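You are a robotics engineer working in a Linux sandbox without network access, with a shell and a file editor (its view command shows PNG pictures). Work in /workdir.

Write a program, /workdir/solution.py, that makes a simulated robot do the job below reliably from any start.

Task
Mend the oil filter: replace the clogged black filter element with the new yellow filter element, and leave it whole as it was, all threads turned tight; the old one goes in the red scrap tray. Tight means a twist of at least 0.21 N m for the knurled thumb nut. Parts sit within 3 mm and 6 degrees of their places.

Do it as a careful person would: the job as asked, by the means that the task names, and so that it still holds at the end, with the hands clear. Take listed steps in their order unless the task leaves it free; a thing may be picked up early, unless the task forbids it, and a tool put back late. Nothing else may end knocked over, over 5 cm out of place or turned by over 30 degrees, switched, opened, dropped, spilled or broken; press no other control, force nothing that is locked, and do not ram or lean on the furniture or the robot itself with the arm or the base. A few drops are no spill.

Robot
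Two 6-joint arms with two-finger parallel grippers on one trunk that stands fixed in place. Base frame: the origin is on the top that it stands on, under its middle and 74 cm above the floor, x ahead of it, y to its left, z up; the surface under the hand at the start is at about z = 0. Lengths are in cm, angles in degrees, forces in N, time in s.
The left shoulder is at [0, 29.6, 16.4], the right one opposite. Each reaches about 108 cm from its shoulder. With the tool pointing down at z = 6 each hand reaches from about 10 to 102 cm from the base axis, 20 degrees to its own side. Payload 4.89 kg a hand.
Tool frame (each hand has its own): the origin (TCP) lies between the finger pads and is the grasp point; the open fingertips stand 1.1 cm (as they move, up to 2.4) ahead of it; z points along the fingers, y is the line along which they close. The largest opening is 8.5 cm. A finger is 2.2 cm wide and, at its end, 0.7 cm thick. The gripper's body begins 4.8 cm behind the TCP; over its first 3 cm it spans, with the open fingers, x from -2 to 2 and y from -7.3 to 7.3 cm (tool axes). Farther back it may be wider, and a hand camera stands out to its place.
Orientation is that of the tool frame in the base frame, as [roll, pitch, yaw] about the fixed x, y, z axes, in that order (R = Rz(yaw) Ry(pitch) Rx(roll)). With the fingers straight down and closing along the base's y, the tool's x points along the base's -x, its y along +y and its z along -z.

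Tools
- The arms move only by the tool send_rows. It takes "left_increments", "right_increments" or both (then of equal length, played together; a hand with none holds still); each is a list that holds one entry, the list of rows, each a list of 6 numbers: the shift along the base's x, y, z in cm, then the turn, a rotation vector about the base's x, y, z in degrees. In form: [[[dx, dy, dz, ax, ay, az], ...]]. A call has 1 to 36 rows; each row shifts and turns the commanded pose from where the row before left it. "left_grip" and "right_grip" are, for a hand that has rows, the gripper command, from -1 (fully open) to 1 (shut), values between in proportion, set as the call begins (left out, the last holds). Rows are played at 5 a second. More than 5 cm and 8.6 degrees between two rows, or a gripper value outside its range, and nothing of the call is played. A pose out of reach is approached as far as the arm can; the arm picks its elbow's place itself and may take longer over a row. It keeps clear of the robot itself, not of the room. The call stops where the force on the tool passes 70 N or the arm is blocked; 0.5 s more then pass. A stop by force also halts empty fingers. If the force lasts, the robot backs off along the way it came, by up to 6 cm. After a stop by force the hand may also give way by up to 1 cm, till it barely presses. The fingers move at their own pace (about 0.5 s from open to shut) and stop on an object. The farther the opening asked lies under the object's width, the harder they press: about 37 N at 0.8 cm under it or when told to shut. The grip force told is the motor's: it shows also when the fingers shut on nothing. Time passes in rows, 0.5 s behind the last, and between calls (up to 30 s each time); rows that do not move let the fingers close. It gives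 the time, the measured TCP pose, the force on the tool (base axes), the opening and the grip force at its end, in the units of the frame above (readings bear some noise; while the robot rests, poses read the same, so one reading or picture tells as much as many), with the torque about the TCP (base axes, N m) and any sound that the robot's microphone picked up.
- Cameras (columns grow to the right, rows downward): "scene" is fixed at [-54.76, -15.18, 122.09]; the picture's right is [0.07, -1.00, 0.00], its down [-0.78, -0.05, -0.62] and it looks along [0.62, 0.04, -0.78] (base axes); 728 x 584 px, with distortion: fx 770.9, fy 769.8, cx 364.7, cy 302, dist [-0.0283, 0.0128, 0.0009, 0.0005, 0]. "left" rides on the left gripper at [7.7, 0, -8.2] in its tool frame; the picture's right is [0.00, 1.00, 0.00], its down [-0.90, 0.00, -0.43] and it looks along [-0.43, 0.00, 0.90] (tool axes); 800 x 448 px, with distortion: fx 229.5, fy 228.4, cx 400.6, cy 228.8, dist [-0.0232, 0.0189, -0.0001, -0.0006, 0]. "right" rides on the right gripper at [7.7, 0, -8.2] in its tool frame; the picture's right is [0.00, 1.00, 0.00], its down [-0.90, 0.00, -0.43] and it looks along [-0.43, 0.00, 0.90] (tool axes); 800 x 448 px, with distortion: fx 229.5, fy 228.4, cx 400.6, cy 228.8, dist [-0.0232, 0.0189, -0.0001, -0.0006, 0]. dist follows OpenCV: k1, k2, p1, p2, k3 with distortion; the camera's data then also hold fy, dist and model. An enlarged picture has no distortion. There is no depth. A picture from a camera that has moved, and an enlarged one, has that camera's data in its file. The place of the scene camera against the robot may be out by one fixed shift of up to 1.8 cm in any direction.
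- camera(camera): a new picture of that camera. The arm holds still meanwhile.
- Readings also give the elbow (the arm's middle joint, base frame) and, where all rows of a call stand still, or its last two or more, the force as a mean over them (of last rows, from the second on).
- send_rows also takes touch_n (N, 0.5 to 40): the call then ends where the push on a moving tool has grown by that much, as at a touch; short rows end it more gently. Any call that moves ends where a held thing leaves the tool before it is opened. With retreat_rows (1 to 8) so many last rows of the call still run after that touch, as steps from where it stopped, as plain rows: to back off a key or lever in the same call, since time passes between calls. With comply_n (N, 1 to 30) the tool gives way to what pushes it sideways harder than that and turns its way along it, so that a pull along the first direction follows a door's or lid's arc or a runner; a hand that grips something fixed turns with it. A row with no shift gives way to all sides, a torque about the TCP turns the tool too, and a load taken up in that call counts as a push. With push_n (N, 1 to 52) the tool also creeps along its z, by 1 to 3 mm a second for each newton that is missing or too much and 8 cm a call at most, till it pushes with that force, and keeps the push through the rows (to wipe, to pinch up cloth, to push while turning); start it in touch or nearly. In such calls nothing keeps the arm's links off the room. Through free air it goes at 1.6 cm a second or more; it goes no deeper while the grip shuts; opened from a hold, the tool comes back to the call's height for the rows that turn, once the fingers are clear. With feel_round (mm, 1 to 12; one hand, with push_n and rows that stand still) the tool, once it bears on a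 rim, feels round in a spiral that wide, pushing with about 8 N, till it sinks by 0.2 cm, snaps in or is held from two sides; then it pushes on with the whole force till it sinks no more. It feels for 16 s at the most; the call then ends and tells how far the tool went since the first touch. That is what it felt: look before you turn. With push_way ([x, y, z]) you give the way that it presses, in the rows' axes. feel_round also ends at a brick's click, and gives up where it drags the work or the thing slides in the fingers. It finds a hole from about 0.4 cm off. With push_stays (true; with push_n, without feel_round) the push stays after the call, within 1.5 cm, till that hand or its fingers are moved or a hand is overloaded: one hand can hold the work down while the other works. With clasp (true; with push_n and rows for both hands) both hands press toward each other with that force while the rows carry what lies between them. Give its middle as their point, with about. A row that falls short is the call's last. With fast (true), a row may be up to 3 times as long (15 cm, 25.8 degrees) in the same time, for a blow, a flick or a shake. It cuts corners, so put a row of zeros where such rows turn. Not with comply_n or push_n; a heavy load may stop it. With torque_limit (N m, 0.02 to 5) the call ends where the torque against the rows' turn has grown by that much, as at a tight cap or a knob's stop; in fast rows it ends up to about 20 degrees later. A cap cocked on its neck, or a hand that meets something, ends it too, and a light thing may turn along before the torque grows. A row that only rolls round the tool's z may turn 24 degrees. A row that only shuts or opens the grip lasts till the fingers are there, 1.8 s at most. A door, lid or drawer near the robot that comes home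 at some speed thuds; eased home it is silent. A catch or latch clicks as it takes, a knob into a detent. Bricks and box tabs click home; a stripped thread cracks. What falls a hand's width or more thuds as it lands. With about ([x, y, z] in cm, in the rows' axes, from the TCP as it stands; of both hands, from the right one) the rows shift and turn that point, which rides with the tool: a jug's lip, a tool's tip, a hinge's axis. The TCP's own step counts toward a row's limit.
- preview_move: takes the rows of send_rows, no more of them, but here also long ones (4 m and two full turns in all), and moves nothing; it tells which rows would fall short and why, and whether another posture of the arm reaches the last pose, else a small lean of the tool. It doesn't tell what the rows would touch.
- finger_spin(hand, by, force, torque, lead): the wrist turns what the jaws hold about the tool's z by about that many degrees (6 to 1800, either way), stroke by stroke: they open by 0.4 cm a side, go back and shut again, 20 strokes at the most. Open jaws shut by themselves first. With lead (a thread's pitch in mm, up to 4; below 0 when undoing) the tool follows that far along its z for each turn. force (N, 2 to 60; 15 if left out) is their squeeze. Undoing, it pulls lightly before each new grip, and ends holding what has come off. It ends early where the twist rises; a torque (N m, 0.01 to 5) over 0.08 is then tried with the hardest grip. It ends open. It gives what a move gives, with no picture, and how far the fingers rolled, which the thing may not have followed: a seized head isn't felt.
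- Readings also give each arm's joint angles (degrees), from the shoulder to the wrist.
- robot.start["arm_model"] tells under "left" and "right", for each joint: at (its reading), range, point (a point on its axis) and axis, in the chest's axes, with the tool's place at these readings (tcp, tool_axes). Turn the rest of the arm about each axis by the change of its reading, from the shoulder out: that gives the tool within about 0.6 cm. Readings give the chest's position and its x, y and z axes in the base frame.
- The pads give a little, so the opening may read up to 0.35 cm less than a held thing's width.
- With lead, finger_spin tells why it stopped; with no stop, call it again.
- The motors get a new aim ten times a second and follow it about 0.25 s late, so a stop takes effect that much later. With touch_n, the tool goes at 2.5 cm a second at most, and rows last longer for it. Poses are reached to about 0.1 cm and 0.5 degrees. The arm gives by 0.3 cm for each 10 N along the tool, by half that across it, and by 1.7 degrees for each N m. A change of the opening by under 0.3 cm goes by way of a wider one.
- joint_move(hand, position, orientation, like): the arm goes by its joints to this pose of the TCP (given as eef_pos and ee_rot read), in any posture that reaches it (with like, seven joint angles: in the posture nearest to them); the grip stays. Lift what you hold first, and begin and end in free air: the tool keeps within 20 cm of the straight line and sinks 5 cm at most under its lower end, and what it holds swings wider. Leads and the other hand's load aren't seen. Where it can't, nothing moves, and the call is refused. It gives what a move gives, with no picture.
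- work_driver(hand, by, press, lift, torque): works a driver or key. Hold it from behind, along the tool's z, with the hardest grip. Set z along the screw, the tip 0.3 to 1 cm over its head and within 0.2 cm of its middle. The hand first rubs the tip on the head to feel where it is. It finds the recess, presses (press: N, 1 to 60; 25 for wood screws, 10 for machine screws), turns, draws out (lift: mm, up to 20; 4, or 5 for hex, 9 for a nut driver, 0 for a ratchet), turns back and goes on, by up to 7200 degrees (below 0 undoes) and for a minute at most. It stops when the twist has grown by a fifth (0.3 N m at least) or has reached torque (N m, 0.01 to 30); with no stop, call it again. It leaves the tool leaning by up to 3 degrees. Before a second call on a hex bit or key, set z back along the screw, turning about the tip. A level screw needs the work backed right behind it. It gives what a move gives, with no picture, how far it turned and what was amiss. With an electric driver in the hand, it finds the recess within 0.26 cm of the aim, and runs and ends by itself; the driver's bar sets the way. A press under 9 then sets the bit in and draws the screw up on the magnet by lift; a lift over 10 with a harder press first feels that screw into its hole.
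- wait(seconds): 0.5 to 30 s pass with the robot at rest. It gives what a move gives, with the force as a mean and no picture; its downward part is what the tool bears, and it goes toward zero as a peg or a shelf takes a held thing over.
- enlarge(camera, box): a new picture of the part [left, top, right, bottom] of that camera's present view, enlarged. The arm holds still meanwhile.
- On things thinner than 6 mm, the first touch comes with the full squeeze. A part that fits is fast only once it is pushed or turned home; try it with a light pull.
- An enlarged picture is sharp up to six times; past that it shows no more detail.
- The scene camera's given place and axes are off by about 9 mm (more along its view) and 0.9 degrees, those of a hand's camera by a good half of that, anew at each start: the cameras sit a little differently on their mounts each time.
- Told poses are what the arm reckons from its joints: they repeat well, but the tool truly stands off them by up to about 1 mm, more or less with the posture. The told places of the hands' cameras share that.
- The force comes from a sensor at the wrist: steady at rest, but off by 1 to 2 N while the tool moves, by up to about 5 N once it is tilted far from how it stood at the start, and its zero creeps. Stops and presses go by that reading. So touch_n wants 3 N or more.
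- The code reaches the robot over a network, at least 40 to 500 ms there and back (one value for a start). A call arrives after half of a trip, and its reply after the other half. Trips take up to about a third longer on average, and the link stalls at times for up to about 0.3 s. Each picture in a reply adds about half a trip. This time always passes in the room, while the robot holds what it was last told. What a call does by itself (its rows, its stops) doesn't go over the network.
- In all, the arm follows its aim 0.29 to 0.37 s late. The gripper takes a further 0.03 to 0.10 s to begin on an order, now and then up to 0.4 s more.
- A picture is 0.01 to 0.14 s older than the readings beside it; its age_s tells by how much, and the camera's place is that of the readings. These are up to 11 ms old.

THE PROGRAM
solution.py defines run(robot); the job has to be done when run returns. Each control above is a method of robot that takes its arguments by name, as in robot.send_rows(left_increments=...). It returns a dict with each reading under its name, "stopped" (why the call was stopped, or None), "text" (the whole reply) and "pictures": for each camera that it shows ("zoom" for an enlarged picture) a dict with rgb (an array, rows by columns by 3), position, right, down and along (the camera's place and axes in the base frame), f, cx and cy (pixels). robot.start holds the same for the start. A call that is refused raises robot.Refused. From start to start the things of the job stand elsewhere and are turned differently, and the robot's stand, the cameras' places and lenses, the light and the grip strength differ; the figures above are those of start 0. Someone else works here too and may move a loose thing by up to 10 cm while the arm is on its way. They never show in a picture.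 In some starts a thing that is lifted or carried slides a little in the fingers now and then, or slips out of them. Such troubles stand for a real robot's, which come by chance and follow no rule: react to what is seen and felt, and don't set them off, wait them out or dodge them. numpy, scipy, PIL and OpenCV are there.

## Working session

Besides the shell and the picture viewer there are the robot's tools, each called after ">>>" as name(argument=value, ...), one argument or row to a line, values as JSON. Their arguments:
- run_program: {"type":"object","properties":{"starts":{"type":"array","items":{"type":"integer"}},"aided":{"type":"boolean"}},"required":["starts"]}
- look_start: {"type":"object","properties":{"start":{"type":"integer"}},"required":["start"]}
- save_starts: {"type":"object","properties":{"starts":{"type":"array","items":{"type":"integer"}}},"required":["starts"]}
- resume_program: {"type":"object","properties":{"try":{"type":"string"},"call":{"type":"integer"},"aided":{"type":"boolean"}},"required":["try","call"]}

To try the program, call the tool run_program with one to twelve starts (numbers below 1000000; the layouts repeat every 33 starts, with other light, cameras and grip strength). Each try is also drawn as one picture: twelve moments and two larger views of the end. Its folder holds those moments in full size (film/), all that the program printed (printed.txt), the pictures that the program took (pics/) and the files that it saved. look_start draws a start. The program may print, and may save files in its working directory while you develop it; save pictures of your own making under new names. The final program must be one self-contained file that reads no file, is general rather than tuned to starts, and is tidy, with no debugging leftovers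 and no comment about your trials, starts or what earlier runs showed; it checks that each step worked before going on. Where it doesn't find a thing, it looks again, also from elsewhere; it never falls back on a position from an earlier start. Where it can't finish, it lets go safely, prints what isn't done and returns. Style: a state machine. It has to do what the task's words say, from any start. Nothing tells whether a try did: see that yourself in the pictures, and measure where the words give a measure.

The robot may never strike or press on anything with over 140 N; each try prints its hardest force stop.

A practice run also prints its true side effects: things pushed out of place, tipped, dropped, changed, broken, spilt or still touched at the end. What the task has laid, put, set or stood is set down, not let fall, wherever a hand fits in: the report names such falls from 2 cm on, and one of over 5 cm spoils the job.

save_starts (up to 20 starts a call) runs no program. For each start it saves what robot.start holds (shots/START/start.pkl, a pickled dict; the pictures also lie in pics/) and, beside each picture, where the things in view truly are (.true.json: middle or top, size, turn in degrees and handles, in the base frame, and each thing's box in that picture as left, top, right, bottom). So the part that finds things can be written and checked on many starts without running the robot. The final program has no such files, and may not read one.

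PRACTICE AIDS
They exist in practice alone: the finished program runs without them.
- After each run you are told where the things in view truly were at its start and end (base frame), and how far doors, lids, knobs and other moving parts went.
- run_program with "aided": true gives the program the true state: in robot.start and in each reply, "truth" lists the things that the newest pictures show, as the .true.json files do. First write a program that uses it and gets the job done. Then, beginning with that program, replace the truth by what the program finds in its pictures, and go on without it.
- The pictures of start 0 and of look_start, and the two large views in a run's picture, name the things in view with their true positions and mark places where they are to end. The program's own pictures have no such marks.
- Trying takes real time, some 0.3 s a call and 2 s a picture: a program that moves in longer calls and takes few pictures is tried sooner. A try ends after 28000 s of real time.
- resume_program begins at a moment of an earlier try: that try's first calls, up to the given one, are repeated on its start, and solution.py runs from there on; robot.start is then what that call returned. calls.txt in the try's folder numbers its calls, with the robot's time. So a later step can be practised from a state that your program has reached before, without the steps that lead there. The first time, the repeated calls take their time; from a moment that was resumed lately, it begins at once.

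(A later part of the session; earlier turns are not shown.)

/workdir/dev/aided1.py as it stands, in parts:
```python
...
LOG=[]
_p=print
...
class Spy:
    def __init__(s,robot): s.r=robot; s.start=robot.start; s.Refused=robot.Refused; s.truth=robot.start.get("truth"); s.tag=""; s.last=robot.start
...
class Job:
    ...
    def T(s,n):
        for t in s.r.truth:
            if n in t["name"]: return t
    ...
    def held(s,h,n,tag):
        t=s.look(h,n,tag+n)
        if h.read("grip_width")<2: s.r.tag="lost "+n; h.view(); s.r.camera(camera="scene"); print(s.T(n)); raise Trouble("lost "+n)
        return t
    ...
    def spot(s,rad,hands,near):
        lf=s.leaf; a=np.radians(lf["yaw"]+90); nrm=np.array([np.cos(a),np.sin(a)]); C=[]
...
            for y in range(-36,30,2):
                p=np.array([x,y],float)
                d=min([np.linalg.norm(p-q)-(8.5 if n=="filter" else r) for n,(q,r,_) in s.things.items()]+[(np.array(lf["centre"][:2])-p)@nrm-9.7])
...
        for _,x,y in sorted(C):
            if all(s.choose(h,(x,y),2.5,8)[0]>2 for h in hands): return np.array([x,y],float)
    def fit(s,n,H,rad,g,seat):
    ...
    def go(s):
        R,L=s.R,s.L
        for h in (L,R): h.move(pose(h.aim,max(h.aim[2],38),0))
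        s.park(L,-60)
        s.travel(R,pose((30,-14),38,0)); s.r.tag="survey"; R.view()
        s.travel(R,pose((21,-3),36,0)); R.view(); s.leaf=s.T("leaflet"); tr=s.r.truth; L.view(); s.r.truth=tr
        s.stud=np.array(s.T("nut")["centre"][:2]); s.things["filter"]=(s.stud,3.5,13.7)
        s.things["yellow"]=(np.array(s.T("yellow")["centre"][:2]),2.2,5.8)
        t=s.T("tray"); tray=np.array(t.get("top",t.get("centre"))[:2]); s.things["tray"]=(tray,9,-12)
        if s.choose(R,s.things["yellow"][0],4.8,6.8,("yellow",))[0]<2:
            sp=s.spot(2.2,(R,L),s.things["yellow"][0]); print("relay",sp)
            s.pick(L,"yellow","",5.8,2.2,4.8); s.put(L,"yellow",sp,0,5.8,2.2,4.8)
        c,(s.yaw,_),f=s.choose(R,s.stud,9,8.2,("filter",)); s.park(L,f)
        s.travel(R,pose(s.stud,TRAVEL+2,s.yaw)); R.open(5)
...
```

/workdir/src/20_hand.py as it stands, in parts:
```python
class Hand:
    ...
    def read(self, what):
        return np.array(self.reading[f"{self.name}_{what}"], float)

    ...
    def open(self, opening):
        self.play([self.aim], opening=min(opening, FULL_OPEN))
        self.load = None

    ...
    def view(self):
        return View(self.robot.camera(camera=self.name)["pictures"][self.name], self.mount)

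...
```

>>> run_program(
  starts=[17,2,23,6],
  aided=true,
)

```text
start 17: the program ran to its end; ended at 474 s after 243 calls; force stops 0; side effects: none; picture: runs/012_start17/film.png
truly, at the start (base frame, cm): yellow filter element middle [-0.3, -30.4, 2.9], turned -120.0 degrees; blue filter housing middle [6.0, -10.0, 8.1], turned -90.0 degrees; knurled thumb nut middle [6.0, -10.0, 12.8], turned -90.0 degrees; red scrap tray top [12.9, 16.2, 0.4], turned -103.0 degrees; leaflet middle [37.1, -14.9, 13.3], turned -91.0 degrees
truly, at the end (base frame, cm): yellow filter element middle [6.0, -10.0, 7.1], turned -90.0 degrees; blue filter housing middle [6.1, -10.0, 8.1], turned -90.0 degrees; knurled thumb nut middle [6.0, -10.0, 12.8], turned 121.0 degrees; clogged black filter element middle [13.0, 16.2, 3.3], turned -75.0 degrees; leaflet middle [37.1, -14.9, 13.3], turned -91.0 degrees; red scrap tray middle [12.9, 16.2, 1.4], turned -103.0 degrees
02  0.01 -1.6 ] 0 3.15
   in hand gauge nut [ 0.   -0.04 -1.51] 0 3.15
stud [  6.00434867 -10.0077838 ] [6.0, -10.0, 12.9]
  undone 2400.0 1.5 41.0
   in hand lifted nut [ 0.03 -0.07 -1.89] 1 3.08
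  choose right nut 3.2 [-30.   0.] -45
   in hand carried nut [ 0.08 -0.02 -1.86] 1 3.08
  down at 0.2200000000000002
  left [17.8, -6.0, 0.9] 0 [18. -6.]
  choose right hous 2.3 [-15.   0.] -45
   in hand gripped hous [ 0.01  0.04 -0.98] 0 5.75
   in hand lifted hous [ 0.02  0.01 -0.95] 0 5.75
  choose right hous 3.6 [-30.   0.] -45
   in hand carried hous [ 0.08 -0.04 -0.9 ] 0 5.75
  down at 0.04999999999999982
  left [16.0, 2.0, 3.9] 0 [16.  2.]
  choose right black 2.8 [-15.   0.] -45
   in hand gripped black [-0.02  0.03 -1.9 ] 0 4.25
   in hand lifted black [-0.01 -0.05 -1.85] 0 4.25
  choose right black 6.9 [0. 0.] -45
   in hand carried black [ 0.1  -0.07 -1.82] 0 4.25
  down at 0.3100000000000005
  left [13.0, 16.2, 3.3] 0 [12.9 16.2]
  choose right yellow 4.1 [15.  0.] -45
   in hand gripped yellow [ 0.04 -0.02 -1.92] 1 4.28
   in hand lifted yellow [ 0.03 -0.03 -1.88] 1 4.25
  choose right yellow 2.9 [-15.   0.] -45
   in hand carried yellow [-0.02 -0.04 -1.85] 1 4.25
   in hand aimed yellow [ 0.   -0.04 -1.92] 1 4.25
   in hand down yellow [ 0.02 -0.03 -1.93] 1 4.25
  seat [4.2, 10.1] [6.0, -10.0, 7.1] [-0.3 -0.9  0.7]
  sits [6.0, -10.0, 7.1]
  choose right hous 3.6 [-30.   0.] -45
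   in hand gripped hous [-0.01 -0.01 -0.87] 0 5.75
   in hand lifted hous [ 0.01  0.04 -0.88] 0 5.75
  choose right hous 2.5 [-15.   0.] -45
   in hand carried hous [-0.08 -0.02 -0.95] 0 5.75
   in hand aimed hous [-0.07 -0.01 -0.89] 0 5.75
   in hand down hous [-0.04  0.   -0.91] 0 5.75
  seat [4.2, 12.0] [6.1, -10.0, 8.1] [ 0.2 -0.5  0.5]
  sits [6.1, -10.0, 8.1]
  choose right nut 3.2 [-30.   0.] -45
   in hand gripped nut [ 0.   0.  -1.6] 1 3.08
   in hand lifted nut [ 0.08 -0.03 -1.68] 1 3.08
   in hand carried nut [ 0.01 -0.03 -1.67] 1 3.08
   in hand aimed nut [ 0.01 -0.03 -1.58] 1 3.08
   in hand down nut [ 0.02 -0.02 -1.64] 0 3.08
  seat [12.8, 14.5]
  pull [ 0.6  0.4 -6.5]
   ! 456.0 down nut ['stopped in row 5 (right hand): the torque grew by the amount asked; the commanded pose is now the measured one']
  screwed 2167.91951005809 [ 5.98 -9.98 14.08] [-1.2 -1.6  2.5] [ 0.09 -0.18 -0.15] 3.08
-0.01 0.1 0.01 0.09 0.19 0.23 0.37 {'name': 'knurled thumb nut', 'centre': [6.0, -10.0, 12.8], 'size': [3.2, 3.2, 1.7], 'yaw': 121.0, 'tilt': 0, 'foot_top_z': [12.0, 13.7]}

start 2: the program crashed; ended at 237 s after 109 calls; force stops 0; side effects: of can is still touched; picture: runs/012_start2/film.png
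truly, at the start (base frame, cm): yellow filter element middle [6.6, -21.1, 2.9], turned 73.0 degrees; blue filter housing middle [11.0, 0.0, 8.1], turned -90.0 degrees; knurled thumb nut middle [11.0, 0.0, 12.8], turned -90.0 degrees; leaflet middle [35.4, -13.0, 13.3], turned -87.0 degrees
truly, at the end (base frame, cm): yellow filter element middle [9.8, -14.0, 2.9], turned 74.0 degrees; blue filter housing middle [11.0, 0.0, 18.8], turned -90.0 degrees; knurled thumb nut middle [15.9, -11.9, 0.9], turned -66.0 degrees; clogged black filter element middle [11.0, 0.0, 7.1], turned -90.0 degrees; red scrap tray top [9.1, 17.5, 0.4], turned -70.0 degrees; red scrap tray middle [9.1, 17.5, 1.4], turned -70.0 degrees; leaflet middle [35.4, -13.0, 13.3], turned -87.0 degrees
relay [ 10. -14.]
  choose left yellow 3.6 [0. 0.] 60
   in hand gripped yellow [-0.01  0.05 -1.97] 0 4.29
   in hand lifted yellow [-0.07 -0.05 -1.97] 0 4.29
  choose left yellow 4.3 [1.42108547e-14 0.00000000e+00] 60
   in hand carried yellow [ 0.   -0.02 -1.96] 0 4.29
  down at 0.08000000000000007
  left [9.8, -14.0, 2.9] 0 [ 10. -14.]
arc -85.27813787049277 214.72186212950723 -30.0
   in hand gauge nut [-0.04 -0.04 -1.74] 0 3.17
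   in hand gauge nut [ 0.03  0.1  -1.69] 0 3.17
stud [10.95951372  0.03324088] [11.0, 0.0, 12.9]
  undone 2400.0 1.7 39.1
   in hand lifted nut [ 0.07 -0.02 -2.  ] 0 3.17
  choose right nut 2.7 [0. 0.] -45
   in hand carried nut [ 0.05  0.   -1.97] 0 3.17
  down at 0.33999999999999986
  left [15.9, -11.9, 0.9] 0 [ 16. -12.]
  choose right hous 2.4 [-30.   0.] -45
   in hand gripped hous [ 0.02 -0.02 -0.94] 0 5.71
   in hand lifted hous [ 0.04  0.02 -0.96] 0 5.71
Traceback (most recent call last):
  File "solution.py", line 509, in run
    try: Job(sp).go()
         ~~~~~~~~~~^^
  File "solution.py", line 484, in go
    s.pick(R,"hous","",7.8,2.9,4.8,4.2); s.put(R,"hous",s.spot(2.9,(R,),s.stud),0,7.8,2.9,4.8)
                                         ~~~~~^^^^^^^^^^^^^^^^^^^^^^^^^^^^^^^^^^^^^^^^^^^^^^^^
  File "solution.py", line 428, in put
    yaw=s.hover(h,n,xy,floor+g,2*rad+2,("tray",) if floor else ())
  File "solution.py", line 396, in hover
    c,yaw,f=s.choose(h,xy,z,w,skip,prefer); print("  choose",h.name,n,round(c,1),yaw,f)
            ~~~~~~~~^^^^^^^^^^^^^^^^^^^^^^
  File "solution.py", line 377, in choose
    P=h.links.unwound(np.array([pose(xy,zz,y,p) for y,p in zip(yaws,pit) for zz in np.linspace(z,TRAVEL+2,4)]))
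                                ~~~~^^^^^^^^^^^
  File "solution.py", line 41, in pose
    return np.array([xy[0], xy[1], z, yaw, pitch, roll], float)
                     ~~^^^
TypeError: 'NoneType' object is not subscriptable

start 23: the program ran to its end; ended at 511 s after 250 calls; force stops 0; side effects: none; picture: runs/012_start23/film.png
truly, at the start (base frame, cm): yellow filter element middle [7.7, -20.5, 2.9], turned -140.0 degrees; blue filter housing middle [18.4, -9.9, 8.1], turned -45.0 degrees; knurled thumb nut middle [18.4, -9.9, 12.8], turned -45.0 degrees; red scrap tray top [5.4, 16.5, 0.4], turned -58.0 degrees; leaflet middle [47.4, 3.5, 13.3], turned -34.0 degrees
truly, at the end (base frame, cm): yellow filter element middle [18.4, -9.9, 7.1], turned -139.0 degrees; blue filter housing middle [18.4, -9.9, 8.1], turned -42.0 degrees; knurled thumb nut middle [18.4, -9.9, 12.8], turned -101.0 degrees; clogged black filter element middle [5.3, 16.5, 3.3], turned -45.0 degrees; red scrap tray top [5.4, 16.5, 0.4], turned -58.0 degrees; leaflet middle [47.4, 3.5, 13.3], turned -34.0 degrees; red scrap tray middle [5.4, 16.5, 1.4], turned -58.0 degrees
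8.41070291 -9.89715955] [18.4, -9.9, 12.8]
  undone 2400.0 0.6 39.8
   in hand lifted nut [ 0.04  0.05 -1.96] 0 3.2
  choose right nut 3.8 [-45.   0.] -45
   in hand carried nut [ 0.02  0.06 -2.06] 0 3.16
  down at 0.3599999999999999
  left [14.0, 1.8, 0.9] 0 [14.  2.]
  choose right hous 8.2 [0. 0.] -45
   in hand gripped hous [-0.03  0.05 -0.9 ] 0 5.8
   in hand lifted hous [ 0.    0.02 -0.96] 0 5.8
  choose right hous 2.9 [1.42108547e-14 0.00000000e+00] -45
   in hand carried hous [-0.12  0.01 -0.94] 0 5.8
  down at 0.009999999999999787
  left [34.0, -7.9, 3.9] 0 [34. -8.]
  choose right black 8.7 [0. 0.] -45
   in hand gripped black [-0.01 -0.03 -1.94] 0 4.23
   in hand lifted black [-0.09 -0.03 -1.92] 0 4.23
  choose right black 2.3 [0. 0.] -45
   in hand carried black [-0.04  0.05 -2.12] 0 4.23
  down at 0.6600000000000001
  left [5.3, 16.5, 3.3] 0 [ 5.4 16.5]
  choose right yellow 5.3 [7.10542736e-15 0.00000000e+00] -45
   in hand gripped yellow [ 0.06  0.03 -1.89] 0 4.32
   in hand lifted yellow [ 0.05 -0.02 -1.87] 0 4.32
  choose right yellow 8.9 [0. 0.] -45
   in hand carried yellow [-0.01 -0.04 -1.94] 0 4.32
   in hand aimed yellow [ 0.05  0.04 -1.85] 0 4.32
   in hand down yellow [-0.03 -0.02 -1.89] 0 4.32
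  seat [4.2, 10.0] [18.4, -9.9, 7.1] [-0.1 -0.6  1.1]
  sits [18.4, -9.9, 7.1]
  choose right hous 2.9 [1.42108547e-14 0.00000000e+00] -45
   in hand gripped hous [-0.03  0.02 -0.93] 0 5.8
   in hand lifted hous [-0.09  0.   -1.05] 0 5.8
  choose right hous 8.5 [0. 0.] -45
   in hand carried hous [-0.02  0.01 -1.03] 0 5.8
   in hand aimed hous [-0.05  0.04 -1.02] 0 5.8
   in hand down hous [-0.07 -0.05 -1.06] 0 5.8
  seat [4.2, 12.0] [18.4, -9.9, 8.1] [ 0.1 -0.7  1.1]
  sits [18.4, -9.9, 8.1]
  choose right nut 3.8 [-45.   0.] -45
  MOVED LATE nut [14.  2.] [19.1, 1.8, 0.9]
   in hand gripped nut [ 0.08 -0.06 -1.63] 0 3.16
   in hand lifted nut [ 0.08 -0.08 -1.7 ] 0 3.16
   in hand carried nut [-0.07 -0.04 -1.61] 0 3.16
   in hand aimed nut [-0.05 -0.06 -1.63] 1 3.16
   in hand down nut [-0.11 -0.03 -1.61] 0 3.16
  seat [13.1, 14.8]
  pull [ -0.5   5.8 -13.6]
   ! 494.0 down nut ['stopped in row 4 (right hand): the torque grew by the amount asked; the commanded pose is now the measured one']
  screwed 2432.8870965108426 [18.43 -9.93 14.31] [-1.3 -0.1  0.5] [ 0.09  0.1  -0.17] 3.08
0.19 0.21 0.11 0.08 0.33 {'name': 'knurled thumb nut', 'centre': [18.4, -9.9, 12.8], 'size': [3.2, 3.2, 1.7], 'yaw': -101.0, 'tilt': 0, 'foot_top_z': [12.0, 13.7]}

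start 6: the program crashed; ended at 135 s after 54 calls; force stops 0; side effects: of nut is still touched; picture: runs/012_start6/film.png
truly, at the start (base frame, cm): yellow filter element middle [41.6, -9.0, 2.9], turned -91.0 degrees; blue filter housing middle [26.0, -10.0, 8.1], turned -90.0 degrees; knurled thumb nut middle [26.0, -10.0, 12.8], turned -90.0 degrees; red scrap tray top [32.6, 15.4, 0.4], turned -59.0 degrees; leaflet middle [57.0, -12.7, 13.3], turned -88.0 degrees; red scrap tray middle [32.6, 15.4, 1.4], turned -59.0 degrees
truly, at the end (base frame, cm): yellow filter element middle [41.6, -9.0, 2.9], turned -91.0 degrees; blue filter housing middle [26.0, -10.0, 8.1], turned -90.0 degrees; knurled thumb nut middle [26.0, -10.0, 18.3], turned 142.0 degrees; red scrap tray top [32.6, 15.4, 0.4], turned -59.0 degrees; leaflet middle [57.0, -12.7, 13.3], turned -88.0 degrees; red scrap tray middle [32.6, 15.4, 1.4], turned -59.0 degrees
arc -112.8080334876727 187.1919665123273 -7.105427357601002e-15
   in hand gauge nut [-0.07  0.05 -1.64] 0 3.16
   in hand gauge nut [ 0.    0.02 -1.65] 0 3.16
stud [ 25.99979402 -10.02048762] [26.0, -10.0, 12.8]
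  undone 2400.0 0.9 40.9
   in hand lifted nut [ 0.02  0.05 -1.86] 0 3.09
Traceback (most recent call last):
  File "solution.py", line 509, in run
    try: Job(sp).go()
         ~~~~~~~~~~^^
  File "solution.py", line 483, in go
    s.put(R,"nut",s.spot(1.6,(R,),s.stud),0,1.7,1.6,2.5)
                  ~~~~~~^^^^^^^^^^^^^^^^^
  File "solution.py", line 434, in spot
    lf=s.leaf; a=np.radians(lf["yaw"]+90); nrm=np.array([np.cos(a),np.sin(a)]); C=[]
                            ~~^^^^^^^
TypeError: 'NoneType' object is not subscriptable
```

```bash
cd /workdir
python3 - <<'EOF'
s=open('dev/aided1.py').read()
s=s.replace('R.view(); L.view(); s.leaf=s.T("leaflet")','R.view(); s.leaf=s.T("leaflet"); L.view(); R.view()').replace("; L.view(); R.view()","; tr=s.r.truth; L.view(); s.r.truth=tr")
s=s.replace("for x in range(8,50,2):","for x in range(-2,50,2):").replace("if d>rad+2.5: C.append((np.linalg.norm(p-near),x,y))","if d>rad+0.5: C.append((np.linalg.norm(p-near)+10*max(0,rad+2.5-d),x,y))").replace("[0]>3 for h","[0]>2 for h")
s=s.replace("LOG=[]","LOG=[]\n_p=print\nDET=open('detail.txt','w')\ndef print(*a,**k):\n    _p(*a,**k,file=DET); DET.flush()\n    if any(w in str(a[0]) for w in ('TROUBLE','MOVED','unseen','relay')) or ('!' in str(a[0]) and 'torque grew' not in str(a)): _p(*a,**k)")
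s=s.replace('''s.r.tag="lost "+n; h.view(); print(s.T(n));''','''s.r.tag="lost "+n; h.view(); s.r.camera(camera="scene"); print(s.T(n));''')
open('dev/aided1.py','w').write(s)
EOF
cat src/10_body.py src/20_hand.py src/30_see.py dev/aided1.py > solution.py; python3 -c "import solution"; rm -f detail.txt; ls runs/012_start23; ls runs/012_start23/pics/*.png | wc -l; python3 -c "
import json; print(len(json.load(open('runs/012_start23/log.json'))))"
```

```text
calls.txt
film
film.png
log.json
pics
printed.txt
solution.py
61
58
```

>>> run_program(
  starts=[2,6,9,11,12,14,19,30],
  aided=true,
)

```text
start 2: the program ran to its end; ended at 508 s after 246 calls; force stops 0; side effects: none; picture: runs/013_start2/film.png
truly, at the start (base frame, cm): yellow filter element middle [6.6, -21.1, 2.9], turned 73.0 degrees; blue filter housing middle [11.0, 0.0, 8.1], turned -90.0 degrees; knurled thumb nut middle [11.0, 0.0, 12.8], turned -90.0 degrees; leaflet middle [35.4, -13.0, 13.3], turned -87.0 degrees
truly, at the end (base frame, cm): yellow filter element middle [11.0, 0.0, 7.1], turned 44.0 degrees; blue filter housing middle [11.0, 0.0, 8.1], turned -44.0 degrees; knurled thumb nut middle [11.0, 0.0, 12.8], turned -169.0 degrees; clogged black filter element middle [9.2, 17.5, 3.3], turned -60.0 degrees; red scrap tray top [9.1, 17.5, 0.4], turned -70.0 degrees; red scrap tray middle [9.1, 17.5, 1.4], turned -70.0 degrees; leaflet middle [35.4, -13.0, 13.3], turned -87.0 degrees
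relay [  6. -14.]

start 6: the program crashed; ended at 134 s after 54 calls; force stops 0; side effects: of nut is still touched; picture: runs/013_start6/film.png
truly, at the start (base frame, cm): yellow filter element middle [41.6, -9.0, 2.9], turned -91.0 degrees; blue filter housing middle [26.0, -10.0, 8.1], turned -90.0 degrees; knurled thumb nut middle [26.0, -10.0, 12.8], turned -90.0 degrees; red scrap tray top [32.6, 15.4, 0.4], turned -59.0 degrees; leaflet middle [57.0, -12.7, 13.3], turned -88.0 degrees; red scrap tray middle [32.6, 15.4, 1.4], turned -59.0 degrees
truly, at the end (base frame, cm): yellow filter element middle [41.6, -9.0, 2.9], turned -91.0 degrees; blue filter housing middle [26.0, -10.0, 8.1], turned -90.0 degrees; knurled thumb nut middle [26.0, -10.0, 18.2], turned 142.0 degrees; red scrap tray top [32.6, 15.4, 0.4], turned -59.0 degrees; leaflet middle [57.0, -12.7, 13.3], turned -88.0 degrees; red scrap tray middle [32.6, 15.4, 1.4], turned -59.0 degrees
Traceback (most recent call last):
  File "solution.py", line 514, in run
    try: Job(sp).go()
         ~~~~~~~~~~^^
  File "solution.py", line 488, in go
    s.put(R,"nut",s.spot(1.6,(R,),s.stud),0,1.7,1.6,2.5)
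                  ~~~~~~^^^^^^^^^^^^^^^^^
  File "solution.py", line 439, in spot
    lf=s.leaf; a=np.radians(lf["yaw"]+90); nrm=np.array([np.cos(a),np.sin(a)]); C=[]
                            ~~^^^^^^^
TypeError: 'NoneType' object is not subscriptable

start 9: the program ran to its end; ended at 214 s after 112 calls; force stops 0; side effects: of element is still touched; picture: runs/013_start9/film.png
truly, at the start (base frame, cm): yellow filter element middle [26.4, -14.2, 2.9], turned -95.0 degrees; blue filter housing middle [16.0, -10.0, 8.1], turned -90.0 degrees; knurled thumb nut middle [16.0, -10.0, 12.8], turned -90.0 degrees; red scrap tray top [20.3, 11.9, 0.4], turned -72.0 degrees; leaflet middle [45.4, -14.0, 13.3], turned -103.0 degrees
truly, at the end (base frame, cm): yellow filter element middle [26.5, -21.5, 2.9], turned -94.0 degrees; blue filter housing middle [2.0, -10.0, 3.9], turned -15.0 degrees; knurled thumb nut middle [28.0, -6.0, 0.9], turned -91.0 degrees; clogged black filter element middle [20.3, 11.9, 3.3], turned -91.0 degrees; red scrap tray top [20.3, 11.9, 0.4], turned -72.0 degrees; leaflet middle [45.4, -14.0, 13.3], turned -103.0 degrees; red scrap tray middle [20.3, 11.9, 1.4], turned -72.0 degrees
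  MOVED LATE yellow [ 26.4 -14.2] [26.4, -18.7, 2.9]
TROUBLE bumped near yellow

start 11: the program ran to its end; ended at 472 s after 243 calls; force stops 0; side effects: none; picture: runs/013_start11/film.png
truly, at the start (base frame, cm): yellow filter element middle [10.4, -20.3, 2.9], turned 106.0 degrees; blue filter housing middle [21.0, -5.0, 8.1], turned -90.0 degrees; knurled thumb nut middle [21.0, -5.0, 12.8], turned -90.0 degrees; red scrap tray top [15.4, 19.4, 0.4], turned -130.0 degrees; leaflet middle [45.8, -9.7, 13.3], turned -109.0 degrees
truly, at the end (base frame, cm): yellow filter element middle [21.0, -5.0, 7.1], turned 106.0 degrees; blue filter housing middle [21.0, -5.0, 8.1], turned -90.0 degrees; knurled thumb nut middle [21.0, -5.0, 12.8], turned 135.0 degrees; clogged black filter element middle [15.4, 19.4, 3.3], turned -90.0 degrees; red scrap tray top [15.4, 19.4, 0.4], turned -130.0 degrees; leaflet middle [45.8, -9.7, 13.3], turned -109.0 degrees; red scrap tray middle [15.4, 19.4, 1.4], turned -130.0 degrees
relay [  6. -14.]

start 12: the program ran to its end; ended at 42 s after 21 calls; force stops 0; side effects: of nut is still touched; picture: runs/013_start12/film.png
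truly, at the start (base frame, cm): yellow filter element middle [2.4, -29.0, 2.9], turned -13.0 degrees; blue filter housing middle [6.0, -10.0, 8.1], turned -90.0 degrees; knurled thumb nut middle [6.0, -10.0, 12.8], turned -90.0 degrees; red scrap tray top [13.0, 15.8, 0.4], turned -127.0 degrees; leaflet middle [36.0, -20.5, 13.3], turned -72.0 degrees
truly, at the end (base frame, cm): yellow filter element middle [9.1, -23.0, 2.9], turned -15.0 degrees; blue filter housing middle [6.0, -10.0, 8.1], turned -90.0 degrees; knurled thumb nut middle [6.0, -10.0, 12.9], turned -90.0 degrees; red scrap tray top [13.0, 15.8, 0.4], turned -127.0 degrees; leaflet middle [36.0, -20.5, 13.3], turned -72.0 degrees; red scrap tray middle [13.0, 15.8, 1.4], turned -127.0 degrees
relay [ 18. -16.]
  MOVED LATE yellow [  2.4 -29. ] [9.1, -23.0, 2.9]
TROUBLE bumped near yellow

start 14: the program ran to its end; ended at 456 s after 237 calls; force stops 0; side effects: none; picture: runs/013_start14/film.png
truly, at the start (base frame, cm): yellow filter element middle [14.1, -19.1, 2.9], turned -166.0 degrees; blue filter housing middle [11.0, -5.0, 8.1], turned -90.0 degrees; knurled thumb nut middle [11.0, -5.0, 12.8], turned -90.0 degrees; red scrap tray top [5.5, 23.6, 0.4], turned -80.0 degrees; leaflet middle [38.0, -4.7, 13.3], turned -88.0 degrees
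truly, at the end (base frame, cm): yellow filter element middle [11.0, -5.0, 7.1], turned -165.0 degrees; blue filter housing middle [11.0, -5.0, 8.1], turned -90.0 degrees; knurled thumb nut middle [11.0, -5.0, 12.8], turned 130.0 degrees; clogged black filter element middle [5.5, 23.6, 3.3], turned -90.0 degrees; red scrap tray top [5.5, 23.6, 0.4], turned -80.0 degrees; leaflet middle [38.0, -4.7, 13.3], turned -88.0 degrees; red scrap tray middle [5.5, 23.6, 1.4], turned -80.0 degrees
relay [ 22. -20.]

start 19: the program crashed; ended at 17 s after 9 calls; force stops 0; side effects: none; picture: runs/013_start19/film.png
truly, at the start (base frame, cm): yellow filter element middle [21.0, -32.4, 2.9], turned -147.0 degrees; blue filter housing middle [31.0, -5.0, 8.1], turned -90.0 degrees; knurled thumb nut middle [31.0, -5.0, 12.8], turned -90.0 degrees; leaflet middle [62.9, 6.1, 13.3], turned -81.0 degrees; red scrap tray middle [27.7, 13.5, 1.4], turned -81.0 degrees
truly, at the end (base frame, cm): yellow filter element middle [21.0, -32.4, 2.9], turned -147.0 degrees; blue filter housing middle [31.0, -5.0, 8.1], turned -90.0 degrees; knurled thumb nut middle [31.0, -5.0, 12.8], turned -90.0 degrees; red scrap tray top [27.7, 13.5, 0.4], turned -81.0 degrees; red scrap tray middle [27.7, 13.5, 1.4], turned -81.0 degrees
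Traceback (most recent call last):
  File "solution.py", line 514, in run
    try: Job(sp).go()
         ~~~~~~~~~~^^
  File "solution.py", line 464, in go
    sp=s.spot(2.2,(R,L),s.things["yellow"][0]); print("relay",sp)
  File "solution.py", line 439, in spot
    lf=s.leaf; a=np.radians(lf["yaw"]+90); nrm=np.array([np.cos(a),np.sin(a)]); C=[]
                            ~~^^^^^^^
TypeError: 'NoneType' object is not subscriptable

start 30: the program crashed; ended at 135 s after 56 calls; force stops 0; side effects: of nut is still touched; picture: runs/013_start30/film.png
truly, at the start (base frame, cm): yellow filter element middle [33.4, -18.8, 2.9], turned -66.0 degrees; blue filter housing middle [31.0, -5.0, 8.1], turned -90.0 degrees; knurled thumb nut middle [31.0, -5.0, 12.8], turned -90.0 degrees; leaflet middle [57.3, -4.1, 13.3], turned -87.0 degrees
truly, at the end (base frame, cm): yellow filter element middle [33.4, -18.8, 2.9], turned -66.0 degrees; blue filter housing middle [31.0, -5.0, 8.1], turned -90.0 degrees; knurled thumb nut middle [31.0, -5.0, 18.3], turned 145.0 degrees; red scrap tray top [20.8, 14.2, 0.4], turned -115.0 degrees; leaflet middle [57.3, -4.1, 13.3], turned -87.0 degrees; red scrap tray middle [20.8, 14.2, 1.4], turned -115.0 degrees
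Traceback (most recent call last):
  File "solution.py", line 514, in run
    try: Job(sp).go()
         ~~~~~~~~~~^^
  File "solution.py", line 488, in go
    s.put(R,"nut",s.spot(1.6,(R,),s.stud),0,1.7,1.6,2.5)
                  ~~~~~~^^^^^^^^^^^^^^^^^
  File "solution.py", line 439, in spot
    lf=s.leaf; a=np.radians(lf["yaw"]+90); nrm=np.array([np.cos(a),np.sin(a)]); C=[]
                            ~~^^^^^^^
TypeError: 'NoneType' object is not subscriptable
```

```bash
cd /workdir && ls && cat src/10_body.py
```

```text
dev
pics
runs
shots
solution.py
src
start0
"""Replace the element of the oil filter.

The right hand undoes the thumb nut, lifts the housing, scraps the old element,
fits the new one and closes the filter again.  The left hand fetches whatever
lies too near the right arm's base.  Lengths are in cm, angles in degrees.
A pose is [x, y, z, yaw, pitch, roll]; with all angles zero the fingers point
down and close along y, and the hand's camera stands out toward -x.
"""
import cv2
import numpy as np
from scipy import ndimage
from scipy.optimize import least_squares
from scipy.spatial.distance import cdist
from scipy.spatial.transform import Rotation

UP = np.array([0.0, 0.0, 1.0])
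HAND_DOWN = np.diag([-1.0, 1.0, -1.0])

# The robot.
SHOULDER_Z, UPPER_ARM, FOREARM, WRIST, TOOL = 16.4, 42.5, 39.2, 10.0, 24.2
UPPER_OFFSET, FORE_OFFSET, WRIST_OFFSET = 13.8, 0.7, 13.4
WRIST_RANGE = 168.0
ARM_MARGIN = 2.4
FULL_OPEN = 8.5
FINGER_TIP = 2.4


class Trouble(Exception):
    """A step did not work out; the job looks again and goes on from there."""


def unit(v):
    return v / np.linalg.norm(v, axis=-1, keepdims=True)


def wrap(angle):
    return (angle + 180.0) % 360.0 - 180.0


def pose(xy, z, yaw, pitch=0.0, roll=0.0):
    return np.array([xy[0], xy[1], z, yaw, pitch, roll], float)


def raised(p, dz):
    return p + np.array([0, 0, dz, 0, 0, 0])


def axes_of(p):
    """The tool's axes (as columns) at one pose or many."""
    return Rotation.from_euler("ZYX", np.asarray(p)[..., 3:], degrees=True).as_matrix() @ HAND_DOWN


def angles_of(axes):
    return Rotation.from_matrix(axes @ HAND_DOWN).as_euler("ZYX", degrees=True)


def between(a, b, step=2.0, turn=8.0):
    """Poses from a (left out) to b, no farther apart than step and turn."""
    count = max(1, np.linalg.norm(b[:3] - a[:3]) / step, np.linalg.norm(b[3:] - a[3:]) / turn)
    return np.linspace(a, b, int(np.ceil(count)) + 1)[1:]


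def chain(a, b, radius, count):
    """Balls (x, y, z, radius) in a row from a to b."""
    centres = np.moveaxis(np.linspace(np.asarray(a, float), np.asarray(b, float), count), 0, -2)
    return np.concatenate([centres, np.full(centres.shape[:-1] + (1,), radius)], -1)


def gap(balls, others):
    """Least distance between each set of balls (n, m, 4) and the balls others (k, 4)."""
    if not len(others):
        return np.full(len(balls), np.inf)
    flat = balls.reshape(-1, 4)
    nearest = (cdist(flat[:, :3], others[:, :3]) - others[:, 3]).min(1) - flat[:, 3]
    return nearest.reshape(len(balls), -1).min(1)


MAST = np.vstack([chain([-1.2, 0, 11.6], [-15, 0, 75], 2.3, 28),
                  chain([-9, -1.4, 11], [4.2, -1.4, 11], 1.5, 8),
                  chain([-9, 1.4, 11], [4.2, 1.4, 11], 1.5, 8),
                  chain([0, 0, 1], [-1, 0, 6], 5.0, 3),
                  chain([-14, -2.5, 84], [-14, 2.5, 84], 7.0, 3)])


def gripper_balls(opening):
    """The gripper and its camera as balls in the tool frame."""
    half = opening / 2
    balls = [chain([0, -half - 1.1, -6.3], [0, half + 1.1, -6.3], 2.0, 6),
             chain([0, 0, -10.5], [0, 0, -TOOL - 2], 4.0, 7),
             chain([8.0, 0, -9.0], [5.0, 0, -12.0], 2.2, 3)]
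    for side in (-1, 1):
        balls.append(chain([0, side * (half + 0.3), 1.2], [0, side * (half + 0.8), -3.6], 1.2, 4))
    return np.vstack(balls)


class Linkage:
    """Where the links of one arm lie for given poses of its tool."""

    def __init__(self, base, side):
        self.base = np.array([base[0], base[1], SHOULDER_Z])
        self.side = side

    def facing(self, p):
        """The direction in which the arm faces for the pose or poses p."""
        wrist = p[..., :3] - TOOL * axes_of(p)[..., 2] - self.base
        sine = WRIST_OFFSET / np.maximum(np.hypot(wrist[..., 0], wrist[..., 1]), WRIST_OFFSET)
        bearing = wrap(np.degrees(np.arctan2(wrist[..., 1], wrist[..., 0])) - 60 * self.side) + 60 * self.side
        return bearing - self.side * np.degrees(np.arcsin(sine))

    def unwound(self, p):
        """The same pose, with the yaw that the wrist's joint can reach."""
        p = np.array(p, float)
        facing = self.facing(p)
        p[..., 3] = facing + wrap(p[..., 3] - facing)
        return p

    def rest_pose(self, facing):
        """Folded up high over its own base, above the way of the other arm."""
        ahead = np.array([np.cos(np.radians(facing)), np.sin(np.radians(facing)), 0])
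        return pose(self.base + 25 * ahead + self.side * WRIST_OFFSET * np.cross(UP, ahead), 64, facing)

    def balls(self, poses, opening):
        """Balls of the inner links, the forearm and the hand, and which poses are in reach."""
        axes = axes_of(poses)
        facing = self.facing(poses)
        ahead = np.stack([np.cos(np.radians(facing)), np.sin(np.radians(facing)), 0 * facing], -1)
        inward = self.side * np.cross(UP, ahead)
        wrist = poses[:, :3] - TOOL * axes[:, :, 2]
        link = unit(np.cross(axes[:, :, 2], self.side * inward))
        knee = wrist - WRIST * link
        out, high = ((knee - self.base) * ahead).sum(1), knee[:, 2] - SHOULDER_Z
        span = np.hypot(out, high)
        cosine = (UPPER_ARM ** 2 + span ** 2 - FOREARM ** 2) / (2 * UPPER_ARM * span)
        lean = np.arctan2(out, high) - np.arccos(np.clip(cosine, -1, 1))
        elbow = self.base + UPPER_ARM * (np.sin(lean)[:, None] * ahead + np.cos(lean)[:, None] * UP)
        base = np.broadcast_to(self.base, elbow.shape)
        fore_end = knee - (WRIST_OFFSET - FORE_OFFSET) * inward
        inner = np.concatenate([
            chain(base - 17 * UP, base - 15 * UP, 7.7, 2), chain(base - 10 * UP, base + UP, 6.2, 4),
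            chain(base, base + (UPPER_OFFSET + 1) * inward, 6.6, 6),
            chain(base + UPPER_OFFSET * inward, elbow + UPPER_OFFSET * inward, 5.2, 13)], 1)
        middle = np.concatenate([chain(elbow + (UPPER_OFFSET + 1) * inward, elbow, 6.6, 5),
                                 chain(elbow, fore_end, 4.5, 13)], 1)
        grip = gripper_balls(opening)
        grip = np.concatenate([poses[:, None, :3] + np.einsum("nij,mj->nmi", axes, grip[:, :3]),
                               np.broadcast_to(grip[:, 3:], (len(poses), len(grip), 1))], 2)
        hand = np.concatenate([chain(fore_end - 2 * inward, knee, 4.4, 5),
                               chain(knee - 2 * link, wrist, 4.4, 5), grip], 1)
        reach = ((span > 17) & (span < UPPER_ARM + FOREARM - 2) & (((wrist - self.base) * ahead).sum(1) > 8)
                 & (np.abs(poses[:, 3] - facing) < WRIST_RANGE))
        return inner, middle, hand, reach

    def as_obstacle(self, p):
        """The whole arm at pose p, with the margin that the other arm keeps from it."""
        return np.concatenate(self.balls(p[None], FULL_OPEN)[:3], 1)[0] + [0, 0, 0, ARM_MARGIN]

    def clearance(self, poses, opening, obstacles):
        """For each pose, how far the arm keeps from the obstacles and from itself."""
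        inner, middle, hand, reach = self.balls(np.atleast_2d(poses), opening)
        own = (np.linalg.norm(hand[:, :, None, :3] - inner[:, None, :, :3], axis=3)
               - hand[:, :, None, 3] - inner[:, None, :, 3]).min((1, 2))
        moving = np.concatenate([inner[:, 6:], middle, hand], 1)
        return np.where(reach, np.minimum(own, gap(moving, obstacles)), -10.0)
```

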